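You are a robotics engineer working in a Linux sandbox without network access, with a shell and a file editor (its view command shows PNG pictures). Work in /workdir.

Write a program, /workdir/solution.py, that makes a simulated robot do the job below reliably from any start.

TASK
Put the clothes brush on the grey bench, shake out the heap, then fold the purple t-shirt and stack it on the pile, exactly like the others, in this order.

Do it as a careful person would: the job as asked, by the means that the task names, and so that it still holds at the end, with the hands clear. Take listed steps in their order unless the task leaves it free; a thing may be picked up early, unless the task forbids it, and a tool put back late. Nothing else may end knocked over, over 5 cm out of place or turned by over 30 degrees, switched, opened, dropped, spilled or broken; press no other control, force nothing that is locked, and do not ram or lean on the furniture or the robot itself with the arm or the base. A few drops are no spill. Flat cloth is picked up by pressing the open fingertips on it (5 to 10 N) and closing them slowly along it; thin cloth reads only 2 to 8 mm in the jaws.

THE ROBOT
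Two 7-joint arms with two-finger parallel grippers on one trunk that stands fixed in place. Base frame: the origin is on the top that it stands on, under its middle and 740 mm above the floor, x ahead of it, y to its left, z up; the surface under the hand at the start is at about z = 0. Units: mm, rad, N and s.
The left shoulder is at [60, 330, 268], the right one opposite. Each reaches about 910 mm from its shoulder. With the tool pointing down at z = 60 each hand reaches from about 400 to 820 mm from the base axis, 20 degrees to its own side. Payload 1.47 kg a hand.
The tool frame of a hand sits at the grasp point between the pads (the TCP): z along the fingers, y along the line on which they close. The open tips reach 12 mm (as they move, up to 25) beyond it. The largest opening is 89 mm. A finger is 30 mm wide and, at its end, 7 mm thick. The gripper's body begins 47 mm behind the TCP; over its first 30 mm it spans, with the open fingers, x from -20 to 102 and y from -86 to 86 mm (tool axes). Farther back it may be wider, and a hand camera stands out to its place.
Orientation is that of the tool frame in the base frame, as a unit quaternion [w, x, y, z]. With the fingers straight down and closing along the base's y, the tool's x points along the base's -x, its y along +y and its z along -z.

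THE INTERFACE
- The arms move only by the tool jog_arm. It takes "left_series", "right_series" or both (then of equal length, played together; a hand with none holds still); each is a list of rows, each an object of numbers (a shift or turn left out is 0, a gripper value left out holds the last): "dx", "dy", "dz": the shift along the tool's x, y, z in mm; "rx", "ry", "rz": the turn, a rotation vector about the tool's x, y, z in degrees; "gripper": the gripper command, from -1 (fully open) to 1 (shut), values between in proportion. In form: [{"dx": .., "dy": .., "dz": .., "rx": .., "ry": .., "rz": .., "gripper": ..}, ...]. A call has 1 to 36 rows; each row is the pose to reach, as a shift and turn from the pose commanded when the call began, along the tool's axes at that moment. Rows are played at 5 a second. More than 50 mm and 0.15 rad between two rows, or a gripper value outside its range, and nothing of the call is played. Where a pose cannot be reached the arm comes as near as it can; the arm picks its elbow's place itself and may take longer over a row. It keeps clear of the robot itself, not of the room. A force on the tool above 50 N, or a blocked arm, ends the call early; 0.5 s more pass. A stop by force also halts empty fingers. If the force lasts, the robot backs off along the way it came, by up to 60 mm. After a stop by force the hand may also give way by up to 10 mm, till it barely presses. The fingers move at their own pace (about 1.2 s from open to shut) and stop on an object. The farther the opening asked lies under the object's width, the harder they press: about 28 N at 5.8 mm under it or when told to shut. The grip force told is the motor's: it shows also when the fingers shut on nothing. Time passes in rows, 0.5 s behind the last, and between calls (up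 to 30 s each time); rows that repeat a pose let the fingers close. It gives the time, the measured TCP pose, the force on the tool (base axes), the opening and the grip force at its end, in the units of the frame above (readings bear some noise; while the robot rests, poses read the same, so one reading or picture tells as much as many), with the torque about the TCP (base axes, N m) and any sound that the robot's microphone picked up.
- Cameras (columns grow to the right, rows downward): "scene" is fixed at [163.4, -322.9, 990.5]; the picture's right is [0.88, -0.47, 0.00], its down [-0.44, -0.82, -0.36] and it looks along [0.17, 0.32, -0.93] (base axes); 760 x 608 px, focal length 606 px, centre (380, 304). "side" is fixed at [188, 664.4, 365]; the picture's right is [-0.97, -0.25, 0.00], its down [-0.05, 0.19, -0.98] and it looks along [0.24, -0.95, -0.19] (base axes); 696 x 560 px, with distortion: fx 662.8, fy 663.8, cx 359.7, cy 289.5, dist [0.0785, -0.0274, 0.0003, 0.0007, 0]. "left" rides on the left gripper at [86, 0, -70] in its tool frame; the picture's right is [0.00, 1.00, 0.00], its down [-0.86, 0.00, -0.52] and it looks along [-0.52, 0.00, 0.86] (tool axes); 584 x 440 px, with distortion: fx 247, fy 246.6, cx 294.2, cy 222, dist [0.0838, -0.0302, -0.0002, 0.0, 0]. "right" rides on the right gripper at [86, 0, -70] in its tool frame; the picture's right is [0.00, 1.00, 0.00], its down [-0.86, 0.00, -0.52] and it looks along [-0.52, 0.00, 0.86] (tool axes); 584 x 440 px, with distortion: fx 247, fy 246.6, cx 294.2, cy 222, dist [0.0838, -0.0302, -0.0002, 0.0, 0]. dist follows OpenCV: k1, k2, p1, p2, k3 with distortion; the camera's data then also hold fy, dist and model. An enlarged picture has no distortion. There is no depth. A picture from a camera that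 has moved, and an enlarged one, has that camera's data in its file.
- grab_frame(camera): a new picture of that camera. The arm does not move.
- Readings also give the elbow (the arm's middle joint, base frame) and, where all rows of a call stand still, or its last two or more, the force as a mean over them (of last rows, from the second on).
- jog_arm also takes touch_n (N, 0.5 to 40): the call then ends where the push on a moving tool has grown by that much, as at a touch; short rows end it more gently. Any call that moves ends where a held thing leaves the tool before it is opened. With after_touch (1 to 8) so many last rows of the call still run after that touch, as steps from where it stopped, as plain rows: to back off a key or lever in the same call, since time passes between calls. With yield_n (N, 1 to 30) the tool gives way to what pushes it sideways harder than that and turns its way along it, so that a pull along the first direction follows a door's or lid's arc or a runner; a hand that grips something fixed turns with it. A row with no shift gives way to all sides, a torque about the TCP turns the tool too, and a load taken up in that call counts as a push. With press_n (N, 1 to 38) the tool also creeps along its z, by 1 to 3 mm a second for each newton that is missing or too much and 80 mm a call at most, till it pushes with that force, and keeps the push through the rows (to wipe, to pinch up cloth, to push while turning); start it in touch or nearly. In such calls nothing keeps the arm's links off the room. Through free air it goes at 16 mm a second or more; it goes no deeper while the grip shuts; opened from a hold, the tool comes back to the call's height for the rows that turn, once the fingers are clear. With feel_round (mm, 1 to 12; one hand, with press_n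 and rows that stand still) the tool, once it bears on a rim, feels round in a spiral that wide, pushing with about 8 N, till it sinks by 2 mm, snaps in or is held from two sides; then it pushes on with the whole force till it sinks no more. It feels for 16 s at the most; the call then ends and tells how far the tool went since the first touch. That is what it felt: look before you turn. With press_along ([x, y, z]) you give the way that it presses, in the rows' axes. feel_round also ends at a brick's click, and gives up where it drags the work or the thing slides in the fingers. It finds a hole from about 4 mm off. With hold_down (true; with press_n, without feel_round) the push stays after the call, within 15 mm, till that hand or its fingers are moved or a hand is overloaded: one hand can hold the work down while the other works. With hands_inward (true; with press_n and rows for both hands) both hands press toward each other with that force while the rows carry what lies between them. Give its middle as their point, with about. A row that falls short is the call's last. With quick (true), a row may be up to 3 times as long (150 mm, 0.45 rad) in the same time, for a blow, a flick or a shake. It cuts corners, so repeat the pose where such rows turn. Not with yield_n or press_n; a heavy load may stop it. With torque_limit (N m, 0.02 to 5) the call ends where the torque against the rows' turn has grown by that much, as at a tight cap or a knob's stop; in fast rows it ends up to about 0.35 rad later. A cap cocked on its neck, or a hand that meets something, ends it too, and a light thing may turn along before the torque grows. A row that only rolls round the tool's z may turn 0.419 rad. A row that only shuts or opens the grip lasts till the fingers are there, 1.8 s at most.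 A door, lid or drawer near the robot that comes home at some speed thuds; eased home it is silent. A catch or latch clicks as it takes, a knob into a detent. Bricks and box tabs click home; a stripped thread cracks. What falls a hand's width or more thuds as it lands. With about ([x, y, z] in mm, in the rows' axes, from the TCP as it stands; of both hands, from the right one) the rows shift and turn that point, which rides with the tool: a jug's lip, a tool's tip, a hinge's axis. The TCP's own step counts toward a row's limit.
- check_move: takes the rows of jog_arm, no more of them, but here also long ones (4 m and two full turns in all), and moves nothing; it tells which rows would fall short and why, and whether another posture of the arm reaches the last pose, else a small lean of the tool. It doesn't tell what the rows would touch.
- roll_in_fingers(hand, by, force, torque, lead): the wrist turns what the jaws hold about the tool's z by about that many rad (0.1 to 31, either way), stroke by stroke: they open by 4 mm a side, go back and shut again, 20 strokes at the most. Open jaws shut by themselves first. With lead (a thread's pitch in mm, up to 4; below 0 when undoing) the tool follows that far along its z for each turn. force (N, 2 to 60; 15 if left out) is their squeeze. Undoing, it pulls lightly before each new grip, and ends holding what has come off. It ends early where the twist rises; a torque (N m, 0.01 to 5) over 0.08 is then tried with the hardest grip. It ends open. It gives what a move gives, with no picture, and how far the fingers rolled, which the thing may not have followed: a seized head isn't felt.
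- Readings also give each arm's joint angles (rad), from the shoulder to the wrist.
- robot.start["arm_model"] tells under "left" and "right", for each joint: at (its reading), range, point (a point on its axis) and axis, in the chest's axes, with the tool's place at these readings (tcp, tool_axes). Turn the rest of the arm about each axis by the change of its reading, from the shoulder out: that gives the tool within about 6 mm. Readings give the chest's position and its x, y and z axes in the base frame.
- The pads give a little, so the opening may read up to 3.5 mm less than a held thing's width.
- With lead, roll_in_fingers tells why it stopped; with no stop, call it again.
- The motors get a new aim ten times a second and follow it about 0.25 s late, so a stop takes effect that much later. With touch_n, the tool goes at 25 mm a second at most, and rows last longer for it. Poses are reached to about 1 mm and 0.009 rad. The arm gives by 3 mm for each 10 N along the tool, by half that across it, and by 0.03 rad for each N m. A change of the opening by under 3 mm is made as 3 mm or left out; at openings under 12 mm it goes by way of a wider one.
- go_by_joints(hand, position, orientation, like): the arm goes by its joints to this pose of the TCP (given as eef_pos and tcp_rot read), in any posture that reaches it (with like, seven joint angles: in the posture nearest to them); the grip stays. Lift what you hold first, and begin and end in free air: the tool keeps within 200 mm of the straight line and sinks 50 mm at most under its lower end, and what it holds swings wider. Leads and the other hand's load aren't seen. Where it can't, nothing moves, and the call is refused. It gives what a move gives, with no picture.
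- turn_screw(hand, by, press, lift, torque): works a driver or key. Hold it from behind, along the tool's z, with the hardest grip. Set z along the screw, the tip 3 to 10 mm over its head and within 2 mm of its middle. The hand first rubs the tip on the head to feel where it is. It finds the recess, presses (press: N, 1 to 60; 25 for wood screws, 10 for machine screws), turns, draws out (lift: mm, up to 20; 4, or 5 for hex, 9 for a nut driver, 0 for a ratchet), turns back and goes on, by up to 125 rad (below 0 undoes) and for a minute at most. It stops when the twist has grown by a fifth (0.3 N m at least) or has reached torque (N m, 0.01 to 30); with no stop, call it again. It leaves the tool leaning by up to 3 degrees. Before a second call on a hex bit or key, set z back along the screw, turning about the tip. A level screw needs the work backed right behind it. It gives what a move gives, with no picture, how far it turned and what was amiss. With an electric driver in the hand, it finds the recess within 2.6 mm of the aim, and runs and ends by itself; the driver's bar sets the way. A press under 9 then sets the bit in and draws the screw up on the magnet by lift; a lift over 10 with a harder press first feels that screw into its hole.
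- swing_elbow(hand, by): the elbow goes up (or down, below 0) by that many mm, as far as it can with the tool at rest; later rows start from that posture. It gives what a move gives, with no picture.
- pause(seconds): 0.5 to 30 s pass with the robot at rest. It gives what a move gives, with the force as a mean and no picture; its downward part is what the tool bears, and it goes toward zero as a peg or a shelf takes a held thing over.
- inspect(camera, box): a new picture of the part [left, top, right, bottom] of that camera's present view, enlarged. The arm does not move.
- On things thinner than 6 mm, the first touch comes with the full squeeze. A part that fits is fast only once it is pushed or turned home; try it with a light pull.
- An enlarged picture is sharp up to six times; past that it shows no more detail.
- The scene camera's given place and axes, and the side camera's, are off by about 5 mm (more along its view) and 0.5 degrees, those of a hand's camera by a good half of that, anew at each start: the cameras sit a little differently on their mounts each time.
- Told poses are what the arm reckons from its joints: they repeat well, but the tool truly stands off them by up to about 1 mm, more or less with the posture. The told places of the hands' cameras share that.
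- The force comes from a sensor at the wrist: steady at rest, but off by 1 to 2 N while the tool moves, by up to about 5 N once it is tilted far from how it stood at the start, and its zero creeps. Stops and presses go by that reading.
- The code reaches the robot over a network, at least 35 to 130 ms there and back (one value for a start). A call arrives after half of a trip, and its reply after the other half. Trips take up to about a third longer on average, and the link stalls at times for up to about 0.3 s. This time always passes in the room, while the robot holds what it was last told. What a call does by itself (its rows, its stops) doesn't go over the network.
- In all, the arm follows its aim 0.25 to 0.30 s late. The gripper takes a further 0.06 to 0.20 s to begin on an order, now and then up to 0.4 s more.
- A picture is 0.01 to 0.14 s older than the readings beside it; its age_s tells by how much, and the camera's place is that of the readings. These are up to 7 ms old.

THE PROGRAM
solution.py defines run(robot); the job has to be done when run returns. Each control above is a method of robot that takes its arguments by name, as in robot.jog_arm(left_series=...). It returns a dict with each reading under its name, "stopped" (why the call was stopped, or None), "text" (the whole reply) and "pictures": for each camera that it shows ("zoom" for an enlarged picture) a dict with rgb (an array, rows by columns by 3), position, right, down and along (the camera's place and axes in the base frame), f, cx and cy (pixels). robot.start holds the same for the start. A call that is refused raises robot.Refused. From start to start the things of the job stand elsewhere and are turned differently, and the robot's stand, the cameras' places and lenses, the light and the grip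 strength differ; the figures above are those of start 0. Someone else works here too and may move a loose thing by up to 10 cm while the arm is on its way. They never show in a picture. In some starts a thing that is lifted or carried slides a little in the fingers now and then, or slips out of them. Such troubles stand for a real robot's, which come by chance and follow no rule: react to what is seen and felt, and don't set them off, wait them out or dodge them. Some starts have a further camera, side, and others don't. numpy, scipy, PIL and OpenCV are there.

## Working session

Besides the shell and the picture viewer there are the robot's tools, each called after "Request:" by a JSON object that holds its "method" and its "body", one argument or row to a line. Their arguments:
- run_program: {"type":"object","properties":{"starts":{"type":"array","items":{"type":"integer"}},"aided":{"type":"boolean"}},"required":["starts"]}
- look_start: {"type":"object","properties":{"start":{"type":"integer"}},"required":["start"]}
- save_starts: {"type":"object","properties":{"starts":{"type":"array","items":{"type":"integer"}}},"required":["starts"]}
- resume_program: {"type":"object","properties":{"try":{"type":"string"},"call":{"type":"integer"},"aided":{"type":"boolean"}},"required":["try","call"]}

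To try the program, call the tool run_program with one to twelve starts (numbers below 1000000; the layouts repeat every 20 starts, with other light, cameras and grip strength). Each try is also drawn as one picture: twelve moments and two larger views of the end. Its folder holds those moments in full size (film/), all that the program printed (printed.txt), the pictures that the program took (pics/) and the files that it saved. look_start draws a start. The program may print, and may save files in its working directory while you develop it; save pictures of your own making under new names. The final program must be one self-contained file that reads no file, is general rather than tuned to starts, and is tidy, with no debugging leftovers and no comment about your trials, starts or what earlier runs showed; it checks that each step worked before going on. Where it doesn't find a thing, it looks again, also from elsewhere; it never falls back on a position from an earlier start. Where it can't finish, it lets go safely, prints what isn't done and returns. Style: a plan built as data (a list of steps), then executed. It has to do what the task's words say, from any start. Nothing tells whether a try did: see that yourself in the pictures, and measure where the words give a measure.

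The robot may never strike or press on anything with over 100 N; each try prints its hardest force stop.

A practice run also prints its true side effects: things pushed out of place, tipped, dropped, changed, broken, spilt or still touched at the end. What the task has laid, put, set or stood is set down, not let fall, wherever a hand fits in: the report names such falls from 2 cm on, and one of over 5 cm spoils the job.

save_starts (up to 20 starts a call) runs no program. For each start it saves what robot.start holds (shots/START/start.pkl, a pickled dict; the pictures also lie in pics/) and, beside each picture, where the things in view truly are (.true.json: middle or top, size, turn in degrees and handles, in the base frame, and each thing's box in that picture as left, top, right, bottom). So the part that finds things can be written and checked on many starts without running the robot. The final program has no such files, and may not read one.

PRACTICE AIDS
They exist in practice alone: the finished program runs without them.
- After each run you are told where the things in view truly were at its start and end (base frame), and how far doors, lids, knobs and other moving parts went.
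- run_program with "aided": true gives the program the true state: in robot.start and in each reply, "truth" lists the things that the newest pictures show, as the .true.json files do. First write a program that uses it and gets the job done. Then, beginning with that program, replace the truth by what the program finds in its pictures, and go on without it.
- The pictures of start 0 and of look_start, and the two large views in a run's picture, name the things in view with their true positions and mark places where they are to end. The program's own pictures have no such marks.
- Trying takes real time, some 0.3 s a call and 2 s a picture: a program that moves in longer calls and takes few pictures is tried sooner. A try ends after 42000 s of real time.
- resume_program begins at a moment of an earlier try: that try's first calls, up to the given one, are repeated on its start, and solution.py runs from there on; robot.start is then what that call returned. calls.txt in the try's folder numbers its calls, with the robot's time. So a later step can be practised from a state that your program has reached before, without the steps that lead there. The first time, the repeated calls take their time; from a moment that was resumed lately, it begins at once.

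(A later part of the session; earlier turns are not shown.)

```bash
cd /workdir && ls && wc -l dev/p*.py dev/e11.py dev/dbg.py && ls /tmp/mk/2 /tmp/mk/5 2>/dev/null
```

```text
__pycache__
dev
dev_013
dev_015
dev_v1
pics
runs
shots
sim
solution.py
start0
tab.py
  407 dev/p1.py
  183 dev/p2.py
  247 dev/p3.py
  727 dev/p4.py
   13 dev/pinches.py
   35 dev/e11.py
  126 dev/dbg.py
 1738 total
/tmp/mk/2:
X.npy
d01.png
d02.png
d03.png
d04.png
d05.png
d06.png
d07.png
d08.png
d09.png
d10.png
d11.png
d12.png
d13.png
d14.png
d15.png
d16.png
end.png
film.pkl
film3.pkl
log.txt
printed.txt

/tmp/mk/5:
X.npy
d01.png
d02.png
d03.png
d04.png
d05.png
d06.png
d07.png
d08.png
d09.png
d10.png
d11.png
d12.png
d13.png
end.png
film.pkl
film3.pkl
log.txt
printed.txt
```

```bash
cd /workdir && cat dev/p4.py
```

```text
# ---------------------------------------------------------------- the job

BRUSH_SIZE, BRUSH_HEIGHT = (122.0, 42.0), 30.0
TRAY_SIZE, TRAY_HEIGHT = (310.0, 230.0), 50.0
PILE_SEEN, PILE_HEIGHT = (340.0, 276.0), 44.0       # the pile's top, short of the collar's points
PACKET = (362.0, 284.0)                             # the folded shirt
PINCH_OPENING, TWO_LAYERS = 60.0, 3.35              # the jaws before a pinch, and on front and back of the shirt
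PLEAT = 20.0                    # a fold comes to lie so far beyond the fingertips that laid it
HANG_X = 235.0                  # the shirt hangs clear of the arms' feet here
COLLAR_Y = 260.0                # the right hand still reaches the collar here
HEM_BITE = 38.0                 # so much of the hem goes between the fingers
TUNE = dict(short=95.0, hem_in=32.0, inset=18.0, thick=9.0, touch=-200.0, fold=-191.0, sweep=55.0, rise=8.0, sleeve=120.0)


class Job:
    def __init__(self, robot):
        self.robot = robot
        self.arms = Arms(robot)
        self.room = self.pile = self.lane = self.hem_y = None
        self.tray_place = self.tray_home = None
        self.hold = self.fit = self.corner = self.seen = self.strip = self.packet = None
        self.stacked = False
        self.face_up = False        # known from an earlier sight of the print, which a flap may hide

    # ------------------------------------------------------------ looking

    def picture(self, hand):
        """A picture by a hand's camera, with points along the links that may stand in its way."""
        reply = self.robot.grab_frame(camera=hand)
        links = []
        for arm in HANDS:
            position, turn = self.arms.tcp(arm)
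            joints = [SHOULDER[arm] * [1, 1, 0], SHOULDER[arm], self.arms.now[arm + "_elbow"], position - turn.apply([0, 0, 247])]
            for start, end in itertools.pairwise(joints + [position] * (arm != hand)):
                links += list(np.linspace(start, end, 8))
        return {**reply["pictures"][hand], "links": links}

    def look(self, places, z=340.0, heading=None):
        """Pictures from above a place for each hand named."""
        paths = {}
        for hand, place in places.items():
            facing = outward(hand, place) if heading is None else heading
            offset = place - 84 * direction(facing) - SHOULDER[hand][:2]
            place = SHOULDER[hand][:2] + np.clip(length(offset) + 34, 340, 700) * direction(bearing(offset))
            paths[hand] = [{"z": max(self.arms.pose(hand)[2], min(z, 200))},
                           {"place": place, "z": z, "heading": facing, "lean": 22, **UPRIGHT, "opening": WIDE_OPEN}]
        self.arms.move(paths)
        return [self.picture(hand) for hand in places]

    def rest(self, *hands):
        """Move hands up and aside, out of the other one's way."""
        places = {"left": np.array([270.0, 590.0]), "right": np.array([300.0, max(-560.0, self.room.right + 160)])}
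        self.arms.move({hand: [{"z": max(self.arms.pose(hand)[2], 160)},
                               {"place": places[hand], "z": 310, "heading": outward(hand, places[hand]), **UPRIGHT, "opening": WIDE_OPEN}]
                        for hand in hands})

    def work_with(self, hand):
        self.rest(*(other for other in HANDS if other != hand))
        return hand

    def find(self, what, hand, near, size, heights, tolerance=28):
        """Find a thing by its colour and size, from above a place and else from around it."""
        for shift in ((0, 0), (20, 20), (-70, 70), (70, -70), (0, 150)):
            pictures = self.look({hand: near + shift})
            for top, lies_there in heights:
                view = View(pictures, top - 2, self.room)
                box = find_box(view, what, size, tolerance)
                if box and lies_there(box.middle):
                    return box, top
            near = patch_middle(view, what, near) if size[1] > 100 else near
        raise Trouble(f"the {what} is not in sight")

    def on_pile(self, place):
        return self.pile.distance(place) < 0

    def floor(self, place):
        return PILE_HEIGHT * self.on_pile(place)

    def see_shirt(self, z=5.0, heaped=False):
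        """Look over the whole lane with both hands; again from elsewhere if a part was hidden."""
        middle, pictures = np.array([self.room.back - 220, self.hem_y + 335]), []
        for shift, apart in (([0, 0], 190), ([-130, 0], 260), ([-60, -260], 190)):
            pictures += self.look({hand: middle + shift + [0, SIDE[hand] * apart] for hand in HANDS}, heading=0)
            if heaped and len(pictures) < 4:
                continue
            view = View(pictures, z, self.room, carve=heaped)
            if area(opened(view.mask("shirt"), 20)) > 15000 and Shirt(view).hidden < 60:
                break
        return Shirt(view)

    def find_pile(self, near):
        top, _ = self.find("pile", self.work_with("right"), near, PILE_SEEN, [(PILE_HEIGHT, lambda _: True)])
        self.pile = Box(top.middle, PACKET, top.angle)

    def survey(self):
        for hand in sorted(HANDS, key=lambda hand: -SIDE[hand] * self.arms.pose(hand)[1]):
            pose = np.array([415, 20 + 350 * SIDE[hand], 375, 0, 24, 0, 0.0])
            self.arms.unwind(hand, pose[:3], orientation(hand, pose))
        pictures = [self.picture(hand) for hand in HANDS]
        self.room = self.arms.room = find_room(View(pictures, 0.0, None))
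        view = View(pictures, 0.0, self.room)
        ends = {"pile": self.room.right + 350, "tray": self.room.left - 200}
        rough = {what: patch_middle(view, what, np.array([self.room.back - 350, y])) for what, y in ends.items()}
        self.find_pile(rough["pile"])
        self.tray_place = rough["tray"]
        self.lane = (self.pile.corners()[:, 1].max() + 10, self.room.left - 5)
        self.hem_y = max(self.lane[0] + 45, min(-130, self.room.left - 650))

    # ------------------------------------------------------------ the brush and the tray

    def grasp(self, hand, place, heading, z, opening, width):
        """Take a rigid thing from above."""
        self.arms.move({hand: [{"place": place, "z": max(z + 130, 220), "heading": heading, **UPRIGHT, "opening": opening},
                               {"z": z + 45, "speed": STEADY}]}, speed=STEADY)
        if not self.arms.move({hand: [{"z": z}]}, speed=5, touch_n=6):
            self.arms.move({hand: [{"opening": 0}, {}, {}]}, speed=SLOW)
            if width[0] < self.arms.gap(hand) < width[1]:
                self.arms.holding.add(hand)
                return
        self.arms.move({hand: [{"opening": opening}, {}, {"z": z + 120}]}, speed=STEADY)
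        raise Trouble("the fingers did not close on the thing")

    def set_down(self, hand, z, opening):
        """Lower what the hand holds till it stands, at about z, and let go."""
        self.arms.move({hand: [{"z": min(z + 18, self.arms.pose(hand)[2])}]}, speed=SLOW)
        self.arms.move({hand: [{"z": max(z - 20, 3)}]}, speed=3, touch_n=2)
        self.arms.move({hand: [{"opening": opening}, {}, {}, {"z": z + 110}]}, speed=SLOW)

    def find_brush(self, near):
        return self.find("brush", "right", near, BRUSH_SIZE,
                         [(PILE_HEIGHT + BRUSH_HEIGHT, self.on_pile), (BRUSH_HEIGHT, lambda _: True)], tolerance=22)

    def free_place(self):
        """A clear place for the brush, right of the pile, and its heading there."""
        view = View(self.look({"right": np.array([self.room.back - 230, max(self.pile.middle[1] - 230, self.room.right + 140)])}), 0.0, self.room)
        bare = opened(view.mask("bench"), 6)
        clearance = depth_map(closed(bare, 10) & (MAP[..., 0] < self.room.back) & (self.pile.distance(MAP) > 20))
        options = []
        for x, y, axis in itertools.product(np.arange(250, self.room.back - 90, 15),
                                            np.arange(self.room.right + 60, self.pile.middle[1] - 120, 15), (0, 45, 90, 135)):
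            place = np.array([x, y])
            room = value_at(clearance, place + np.outer([-45, 0, 45], direction(axis))).min()
            options.append((min(room, 75) - self.pile.distance(place) / 10, room, place, heading_along("right", place, axis)))
        for _, room, place, heading in sorted(options, key=lambda option: -option[0]):
            if room > 40 and self.room.strain("right", place, heading) == 0:
                return place, heading
        raise Trouble("the bench has no free place for the brush")

    def put_brush_on_bench(self):
        place, heading = self.free_place()
        brush, top = self.find_brush(self.pile.at(0, 70))
        z = top - BRUSH_HEIGHT + 6
        self.grasp("right", brush.middle, heading_along("right", brush.middle, brush.angle), z, 80, (26, 50))
        self.arms.move({"right": [{"z": PILE_HEIGHT + 24}, {"place": place, "heading": heading}]}, speed=SLOW)
        self.set_down("right", 6, 66)
        brush, top = self.find_brush(place)
        if top > BRUSH_HEIGHT or brush.middle[1] > self.pile.middle[1] or self.pile.distance(brush.corners()).min() < 5:
            raise Trouble("the brush does not lie clear of the pile")

    def parking_side(self):
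        return 1 if self.room.left > 660 else -1

    def find_tray(self):
        hand = self.work_with("left" if self.tray_place[1] > -100 else "right")
        tray, _ = self.find("tray", hand, self.tray_place, TRAY_SIZE,
                            [(PILE_HEIGHT + TRAY_HEIGHT, self.on_pile), (TRAY_HEIGHT, lambda _: True)])
        return Box(tray.middle, TRAY_SIZE, wrap(tray.angle, 45 * self.parking_side(), 180))

    def tray_grip(self, tray, goal):
        """The strain, the hand, the wall and the turn for carrying the tray by the middle of a long wall."""
        options = []
        for hand, side, half_turn in itertools.product(HANDS, (1, -1), (0, 180)):
            wall = side * (TRAY_SIZE[1] / 2 - 4)
            strain = sum(self.room.strain(hand, box.at(0, wall), box.angle + half_turn, z=60) for box in (tray, goal))
            options.append((strain - SIDE[hand] * side + half_turn / 90, hand, wall, half_turn))
        return min(options)

    def carry_tray(self, tray, goal):
        """The way leads round the foot of the arm that carries, and high over the shirt."""
        _, hand, wall, half_turn = self.tray_grip(tray, goal)
        foot, path = SHOULDER[self.work_with(hand)][:2], []
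        ends = [(outward(hand, box.middle), length(box.middle - foot), box.angle, 230 if box.middle[0] > 280 else 120) for box in (tray, goal)]
        for around, radius, angle, z in np.linspace(*ends, 7):
            middle = np.clip(foot + radius * direction(around), [-200, self.room.right + 210], [self.room.back - 210, 1000])
            path.append({"place": Box(middle, TRAY_SIZE, angle).at(0, wall), "z": z, "heading": angle + half_turn})
        path[0]["place"], path[-1]["place"] = tray.at(0, wall), goal.at(0, wall)
        self.grasp(hand, path[0]["place"], path[0]["heading"], self.floor(tray.middle) + 16, 45, (0.8, 8))
        self.arms.move({hand: [{"z": self.floor(tray.middle) + 50, "speed": SLOW}, *path]}, speed=40)
        self.set_down(hand, self.floor(goal.middle) + 16, 45)
        self.tray_place = goal.middle

    def bring_tray(self, tray, goal, relay):
        """Move the tray till it stands at the goal; by way of a relay place if no hand reaches both."""
        for _ in range(4):
            if length(tray.middle - goal.middle) < 20 and abs(tray.angle - goal.angle) < 10:
                return
            stops = [stop for stop in (goal, relay) if self.tray_grip(tray, stop)[0] < math.inf]
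            if not stops:
                break
            self.carry_tray(tray, stops[0])
            tray = self.find_tray()
        raise Trouble("the tray does not get to its place")

    def park_tray(self):
        """The shirt needs the tray's place too, so the tray waits beside the foot of an arm."""
        tray, side = self.find_tray(), self.parking_side()
        self.tray_home = self.tray_home or tray
        wall = np.array([[TRAY_SIZE[1] / 2, 590 * side + along] for along in np.linspace(-155, 155, 12)])
        x = next((x for x in np.arange(30.0, -10.0, -5.0) if self.pile.distance(wall + [x, 0]).min() > 45), -10.0)
        self.bring_tray(tray, Box(np.array([x, 590.0 * side]), TRAY_SIZE, 90.0 * side), Box(self.pile.at(0, 10), TRAY_SIZE, self.pile.angle))

    def return_tray(self):
        relay = Box(np.array([self.room.back - 330, max(self.lane[0] + 170, 0)]), TRAY_SIZE, 0.0)
        self.bring_tray(self.find_tray(), self.tray_home, relay)

    # ------------------------------------------------------------ handling cloth

    def easiest(self, hand, place, axis, freedom=90):
        """The strain and heading of the best pinch at a place, with the jaws closing about across an axis."""
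        options = []
        for off in sorted(range(-freedom, freedom + 1, 15), key=abs):
            heading = heading_along(hand, place, axis + off)
            options.append((self.room.strain(hand, place, heading) + abs(off) / 3, heading))
        return min(options)

    def descend(self, heights):
        """Lower the hands onto the cloth; near the pile's edge so slowly that a finger may meet it."""
        wary = any(abs(self.pile.distance(self.arms.pose(hand)[:2])) < 75 and z < PILE_HEIGHT for hand, z in heights.items())
        self.arms.move({hand: [{"z": max(z, (PILE_HEIGHT + 14) * wary)}] for hand, z in heights.items()}, speed=STEADY)
        if wary and self.arms.move({hand: [{"z": z}] for hand, z in heights.items()}, speed=5, touch_n=12):
            raise Trouble("a finger met the pile")

    def pinch(self, spots, top=5.0, opening=PINCH_OPENING):
        """Press the open fingertips on the cloth and close them along it. spots: hand -> (place, heading)."""
        if any(self.room.strain(hand, *spot) == math.inf for hand, spot in spots.items()):
            raise Trouble("the place to pinch is out of reach")
        self.arms.move({hand: [{"place": place, "z": top + 130, "heading": heading, **UPRIGHT, "opening": opening}]
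                        for hand, (place, heading) in spots.items()})
        self.descend(dict.fromkeys(spots, top + 4))
        self.arms.move({hand: [{}, {"opening": 0}, {}] for hand in spots}, speed=STEADY, press_n=6)
        self.check_caught(spots)

    def pinch_through(self, spots):
        """Pinch front and back together; a hand that got only one of them tries again, nearer to the other hand."""
        self.pinch(spots)
        middle, again = np.mean([place for place, _ in spots.values()], axis=0), {}
        for hand, (place, heading) in spots.items():
            nearer = place + 18 * direction(bearing(middle - place))
            if self.arms.gap(hand) < TWO_LAYERS and self.room.strain(hand, nearer, heading) < math.inf:
                again[hand] = nearer, heading
        if again:
            self.arms.move(dict.fromkeys(again, [{"z": 9, "opening": PINCH_OPENING}]), speed=STEADY)
< truncated lines 255-471 >
..."""
        ends, shirt = self.fit.fold_ends(), self.fit.shirt
        if ends is None:
            return None
        fold = shirt.edge[(shirt.normals[:, 0] < -0.8) & (shirt.edge[:, 1] < ends[0, 1]) & (shirt.edge[:, 1] > ends[1, 1])]
        if len(fold) < 40:
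            return None
        line = np.polyfit(fold[:, 1], fold[:, 0], 1)
        halves = ends[:, 0] - FOLD_ENDS[:, 1] - np.polyval(line, ends[:, 1])
        if np.abs(np.polyval(line, fold[:, 1]) - fold[:, 0]).max() > 20 or (np.abs(halves - PACKET[1] / 2) > [19, 40]).any():
            return None
        spots = {hand: self.side_grip(hand, anchor, points) for hand, anchor, points in zip(HANDS, FOLD_ENDS, (SLEEVE_GRIPS, HEM_GRIPS))}
        if not all(spots.values()):
            return None
        grips, across = np.array([place for place, _ in spots.values()]), direction(-math.degrees(math.atan(line[0])))
        beyond = (grips[:, 0] - np.polyval(line, grips[:, 1])) * across[0] - np.clip(2 * halves[0], PACKET[1] - 5, PACKET[1] + 6)
        return spots, beyond, across

    def side_grip(self, hand, anchor, points):
        """The place and heading of an early one of some points on the pattern's far side that lies well on the cloth."""
        side, options = [1, self.fit.free_side()], [(math.inf, 0, None)]
        for rank, place in enumerate(self.fit.locate(anchor * side, spread=170, share=0).place(points * side), 1):
            strain, heading = self.easiest(hand, place, 90)
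            if value_at(self.fit.shirt.depth, place) > 18:
                options.append((strain + 10 * rank, rank, (place, heading)))
        return min(options)[2]

    def fold_second_side(self):
        """The sleeve flops back over the fingers that carry it, so they brush it inward as they leave."""
        spots, beyond, across = self.second_fold()
        self.pinch_through(spots)
        paths = {}
        for (hand, (grip, _)), radius, brush in zip(spots.items(), beyond, (TUNE["sleeve"], 20)):
            way, start = 2 * radius - PLEAT - 8, self.arms.pose(hand)[:2]
            start += ((grip - start) @ across) * across
            paths[hand] = [{"place": start - share * way * across, "z": 16 + rise * (0.6 * radius - 5)}
                           for share, rise in ((0.03, 0.2), (0.25, 0.8), (0.55, 1.0), (0.85, 0.6), (1.0, 0.05))]
            paths[hand] += [{}, {"opening": 40}, {"z": 26}, {"place": np.maximum(start - (way + brush) * across, [225, -1000])}, {"z": 130}]
        self.arms.move(paths, speed=35)

    def check_strip(self):
        self.seen = self.see_shirt(z=8)
        self.strip = self.seen.folded(90)
        self.check_shape(self.seen, self.strip, (675, PACKET[1]), (40, 24), 18)

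    def check_shape(self, shirt, box, size, tolerance, stray):
        if (np.abs(np.subtract(box.size, size)) > tolerance).any():
            raise Trouble(f"the folded shirt measures {box.size[0]:.0f} by {box.size[1]:.0f} mm")
        if np.abs(box.local(shirt.edge)[:, 1]).max() > box.size[1] / 2 + stray:
            raise Trouble("a part of the shirt sticks out")

    def within_sides(self, box, along, inset):
        """For each hand how far across the folded shirt it grips; the left one takes the far side."""
        edge = box.local(self.seen.edge)
        beside = edge[np.abs(edge[:, 0] - along) < 55, 1]
        return {hand: np.median(beside[SIDE[hand] * beside < 0]) + SIDE[hand] * inset for hand in HANDS}

    def take_hem(self):
        self.find_pile(self.pile.middle)
        strip, edge = self.strip, self.strip.local(self.seen.edge)
        for hand, across in self.within_sides(strip, 85 - strip.size[0] / 2, 30).items():
            hem = edge[np.abs(edge[:, 1] - across) < 10, 0].min(initial=30 - strip.size[0] / 2)
            self.scoop({hand: strip.at(hem + HEM_BITE, across)}, strip.angle, HEM_BITE + 20, 7, 9)
            self.arms.move({hand: [{"z": 22, "tilt": 0, "slant": -12}]}, speed=SLOW)

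    def see_collar(self, angle):
        """The middle of the strip at its collar's points, seen by the hands that hold up its hem; or None."""
        shirt = Shirt(View([self.picture("left")], 6.0, self.room, fingers_open=False))
        hands = self.arms.bar()[:2]
        edge, normals = turned(shirt.edge - hands, -angle), turned(shirt.normals, -angle)
        front = edge[(normals[:, 0] > 0.5) & (edge[:, 0] > 60) & (np.abs(edge[:, 1]) < 160)]
        if len(front) < 15:
            return None
        tip = np.sort(front[:, 0])[-2]
        sides = [edge[(side * normals[:, 1] > 0.85) & (side * edge[:, 1] > 80) & (np.abs(edge[:, 0] - tip + 85) < 35), 1] for side in (1, -1)]
        if min(map(len, sides)) < 3 or abs(np.median(sides[0]) - np.median(sides[1]) - self.strip.size[1]) > 40:
            return None
        return hands + turned([tip, np.mean([np.median(side) for side in sides])], angle)

    def fold_hem_over(self):
        """The strip is drawn along till both hands will reach its collar; then its hem goes over in a low arc."""
        strip, z = self.strip, 145.0
        start, collar = self.arms.bar()[:2], strip.at(strip.size[0] / 2)
        pull = max(collar[1] - COLLAR_Y, 50)
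        turn = np.array([max(start[0], 325 + 0.1 * pull), start[1] + 50 - pull])
        angle = bearing(collar - turn)
        collar, along = collar - pull * direction(angle), direction(angle)
        self.arms.carry([{"z": 45, "speed": SLOW}, {"place": (3 * start + turn) / 4, "z": 90, "slant": -22},
                         {"place": turn, "z": z, "angle": angle - 90}])
        for before in (245, 205):
            self.arms.carry([{"place": collar - before * along, "slant": 0}, {}])
            if (seen := self.see_collar(angle)) is not None:
                break
        else:
            raise Trouble("the collar is not in sight")
        end = seen - (TUNE["short"] + HEM_BITE - 3) * along
        self.arms.carry([{"place": end - 80 * along, "z": z - 35}, {"place": end - 30 * along, "z": 62, "speed": SLOW},
                         {"place": end, "z": 28, "speed": SLOW}, {}, {"opening": 30}, {},
                         {"place": end + 30 * along, "z": 46, "speed": SLOW}, {"z": 130}])
        self.packet = Box(seen - PACKET[0] / 2 * along, PACKET, angle)

    def check_packet(self):
        self.see_packet("left", self.packet.at(70))
        self.check_shape(self.seen, self.packet, (PACKET[0] + 10, PACKET[1]), (25, 24), 15)

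    def see_packet(self, hand, above):
        heights = 12 + PILE_HEIGHT * np.clip(1.2 - self.pile.distance(MAP) / 80, 0, 1)
        self.seen = Shirt(View(self.look({self.work_with(hand): above}, z=370), heights, self.room))
        self.packet = self.seen.folded(self.packet.angle)

    def take_packet(self):
        """Each hand takes a pleat of a side that includes the edge of the hem."""
        self.find_pile(self.pile.middle)
        packet = self.packet
        along = packet.size[0] / 2 - TUNE["short"] - TUNE["hem_in"]
        spots = {hand: packet.at(along, across) for hand, across in self.within_sides(packet, along - 20, TUNE["inset"]).items()}
        self.scoop(spots, packet.angle + 180, 86, TUNE["thick"], 22)

    def touch_down(self, width, z):
        """Where along the pile the laying starts: at its near end, as far as the right shoulder allows."""
        for along in np.arange(TUNE["touch"], -130, 2.0):
            tips = np.array([self.pile.at(along, side * width / 2) for side in (1, -1)])
            margin = self.room.lean("left", [*tips[0], z, self.pile.angle + 90, 0, 0, 40])[1][0]
            if length(tips - SHOULDER["right"][:2]).min() > 118 and tips[:, 0].min() > 110 and margin >= 0:
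                break
        return along

    def stack(self):
        """Hung by its open end and laid down away from the robot, the packet turns face up."""
        packet, pile = self.packet, self.pile
        bar, back = self.arms.bar(), -direction(packet.angle)
        hang = packet.size[0] - TUNE["short"] - TUNE["hem_in"]
        lifted = bar[:2] + 0.8 * hang * back + [0.9 * (150 - self.room.leeway("right")), 0]
        top, low, turn = PILE_HEIGHT + hang + 10, PILE_HEIGHT + 28, pile.angle + 180 - packet.angle
        start, end = self.touch_down(bar[5], top - 10), hang + TUNE["fold"]
        turning_place = np.array([min(300, self.room.back - 380), lifted[1]])
        self.stacked = True
        self.arms.carry([{"z": 30, "slant": -12, "speed": SLOW}, {"place": bar[:2] + 50 * back, "z": 100, "slant": 0, "speed": SLOW},
                         {"place": lifted, "z": hang + 40},
                         {"place": (lifted + turning_place) / 2, "z": top + 30, "angle": bar[4] + turn / 2, "slant": 28},
                         {"place": turning_place, "z": PILE_HEIGHT + 335, "angle": bar[4] + turn, "slant": 40},
                         {"place": np.maximum(pile.at(start), [260, -1000])}, {"place": pile.at(start), "speed": SLOW}, {}, {}])
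        self.arms.carry([{"z": top + 10, "speed": SLOW}, {"place": pile.at(start + 6), "z": top - 10, "speed": SLOW},
                         {"place": pile.at(start + 95), "z": top - 90, "slant": 25, "speed": 35},
                         {"place": pile.at(end - 35), "z": low + 27, "slant": 5, "speed": 35},
                         {"place": pile.at(end), "z": low, "speed": SLOW}, {},
                         {"place": pile.at(end + 20), "z": low + TUNE["rise"], "slant": -10, "opening": 56}, {},
                         {"place": pile.at(end + 20 + TUNE["sweep"]), "z": low + 6, "speed": SLOW}, {"z": low + 100, "slant": 0}])

    def brush_over(self, start, end, height):
        """Pass the fingertips just over the shirt on the pile, to turn over what has flopped back."""
        heading = heading_along("right", start, self.pile.angle + 90)
        self.arms.move({"right": [{"place": start, "z": PILE_HEIGHT + 110, "heading": heading, **UPRIGHT, "opening": 26}]})
        self.arms.move({"right": [{"z": PILE_HEIGHT + height}, {"place": end, "speed": SLOW}, {"z": PILE_HEIGHT + 110}]}, speed=STEADY)

    def stroke(self, place, shift, force, turn=0.0):
        """Wipe the open fingertips over the shirt on the pile."""
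        heading = heading_along("right", place, self.pile.angle)
        self.arms.move({"right": [{"place": place, "z": PILE_HEIGHT + 110, "heading": heading, **UPRIGHT, "opening": 80}]})
        self.arms.move({"right": [{"z": PILE_HEIGHT + 18}]}, speed=STEADY)
        self.arms.move({"right": [*[{}] * 6, {"place": place + shift, "heading": heading + turn}, {}]}, speed=6, press_n=force)
        self.arms.move({"right": [{"z": PILE_HEIGHT + 110}]}, speed=STEADY)

    def draw(self, place, shift):
        """Pinch the top layers of the shirt on the pile, and draw them along."""
        heading = heading_along("right", place, self.pile.angle + 90)
        self.pinch({"right": (place, heading)}, top=PILE_HEIGHT + 14, opening=44)
        z = PILE_HEIGHT + 24
        self.arms.move({"right": [{"z": z}, {"place": place + shift}, {}, {"opening": 44}, {}, {"z": z + 90, "speed": STEADY}]}, speed=12)

    def edges_on_pile(self):
        """The near, far, right and left edges of the shirt, in the pile's axes."""
        self.packet = self.pile
        self.see_packet("right", self.pile.middle)
        low, high = np.percentile(self.pile.local(self.seen.edge), [1, 99], axis=0)
        return np.array([low[0], high[0], low[1], high[1]])

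    def square_up(self):
        near, far, right, left = self.edges_on_pile()
        self.check_shape(self.seen, self.packet, PACKET, (30, 24), 15)
        if area(self.seen.print) < 450:
            raise Trouble("the shirt does not lie face up")

    # ------------------------------------------------------------ ending

    def let_go(self):
        """Put down whatever is held, open the hands above it, and part them one at a time."""
        hands = [hand for hand in HANDS if self.arms.opening[hand] < 25]
        self.arms.holding.clear()
        if hands:
            stages = [([{"z": min(130, *(self.arms.pose(hand)[2] for hand in hands))}], {"speed": STEADY}),
                      ([{"z": 20}], {"speed": 5, "touch_n": 4}), ([{"opening": 60}, {}, {"z": 220}], {"speed": STEADY})]
            for path, options in stages:
                with contextlib.suppress(Trouble, self.robot.Refused):
                    self.arms.move(dict.fromkeys(hands, path), **options)
        for hand in ("left", "right", "left"):
            with contextlib.suppress(Trouble, self.robot.Refused):
                self.rest(hand)

    def clear_hands(self):
        self.rest(*HANDS)


@dataclass
class Step:
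    name: str
    action: callable
    tries: int = 6
    back_to: tuple = ()         # where to go on after its failures, in turn; by default the step is repeated


SHAKE, SPREAD, STRIP, PACK, TRAY = ("shake out the heap", "spread the shirt", "check the folded sides",
                                    "check the folded shirt", "put the tray back")
PLAN = [
    Step("look over the bench", Job.survey, tries=3),
    Step("put the brush on the bench", Job.put_brush_on_bench),
    Step("make room", Job.park_tray, tries=4),
    Step(SHAKE, Job.shake_out),
    Step(SPREAD, Job.spread, tries=10, back_to=(SHAKE,)),
    Step("fold the first side", Job.fold_first_side, back_to=(SPREAD, SPREAD, SHAKE)),
    Step("fold the second side", Job.fold_second_side, back_to=(SPREAD, SHAKE)),
    Step(STRIP, Job.check_strip, back_to=(SHAKE,)),
    Step("take the hem", Job.take_hem, back_to=(STRIP, STRIP, SHAKE)),
    Step("fold the hem over", Job.fold_hem_over, back_to=(SHAKE,)),
    Step(PACK, Job.check_packet, back_to=(SHAKE,)),
    Step("take the folded shirt", Job.take_packet, back_to=(PACK, PACK, SHAKE)),
    Step("stack it on the pile", Job.stack, back_to=(SHAKE,)),
    Step("square it up", Job.square_up, back_to=(SHAKE,)),
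    Step(TRAY, Job.return_tray, tries=3),
    Step("clear the hands", Job.clear_hands, tries=2),
]
PATIENCE = 1700.0               # seconds, after which the shirt is not shaken out anew


def run(robot):
    job = Job(robot)
    names = [step.name for step in PLAN]
    failures = dict.fromkeys(names, 0)
    index = 0
    while index < len(PLAN):
        step = PLAN[index]
        try:
            step.action(job)
            print(f"done: {step.name}")
            index += 1
        except (Trouble, robot.Refused, ValueError) as trouble:
            print(f"could not {step.name}: {trouble}")
            if job.room:
                job.let_go()
            again = step.back_to[failures[step.name] % len(step.back_to)] if step.back_to else step.name
            failures[step.name] += 1
            if failures[step.name] < step.tries and (again != SHAKE or job.arms.now["clock"] < PATIENCE):
                index = names.index(again)
            else:
                closing = names.index(TRAY) if job.tray_home and index < names.index(TRAY) else len(PLAN)
                print("not done: " + ", ".join(names[index:closing]))
                index = closing
```

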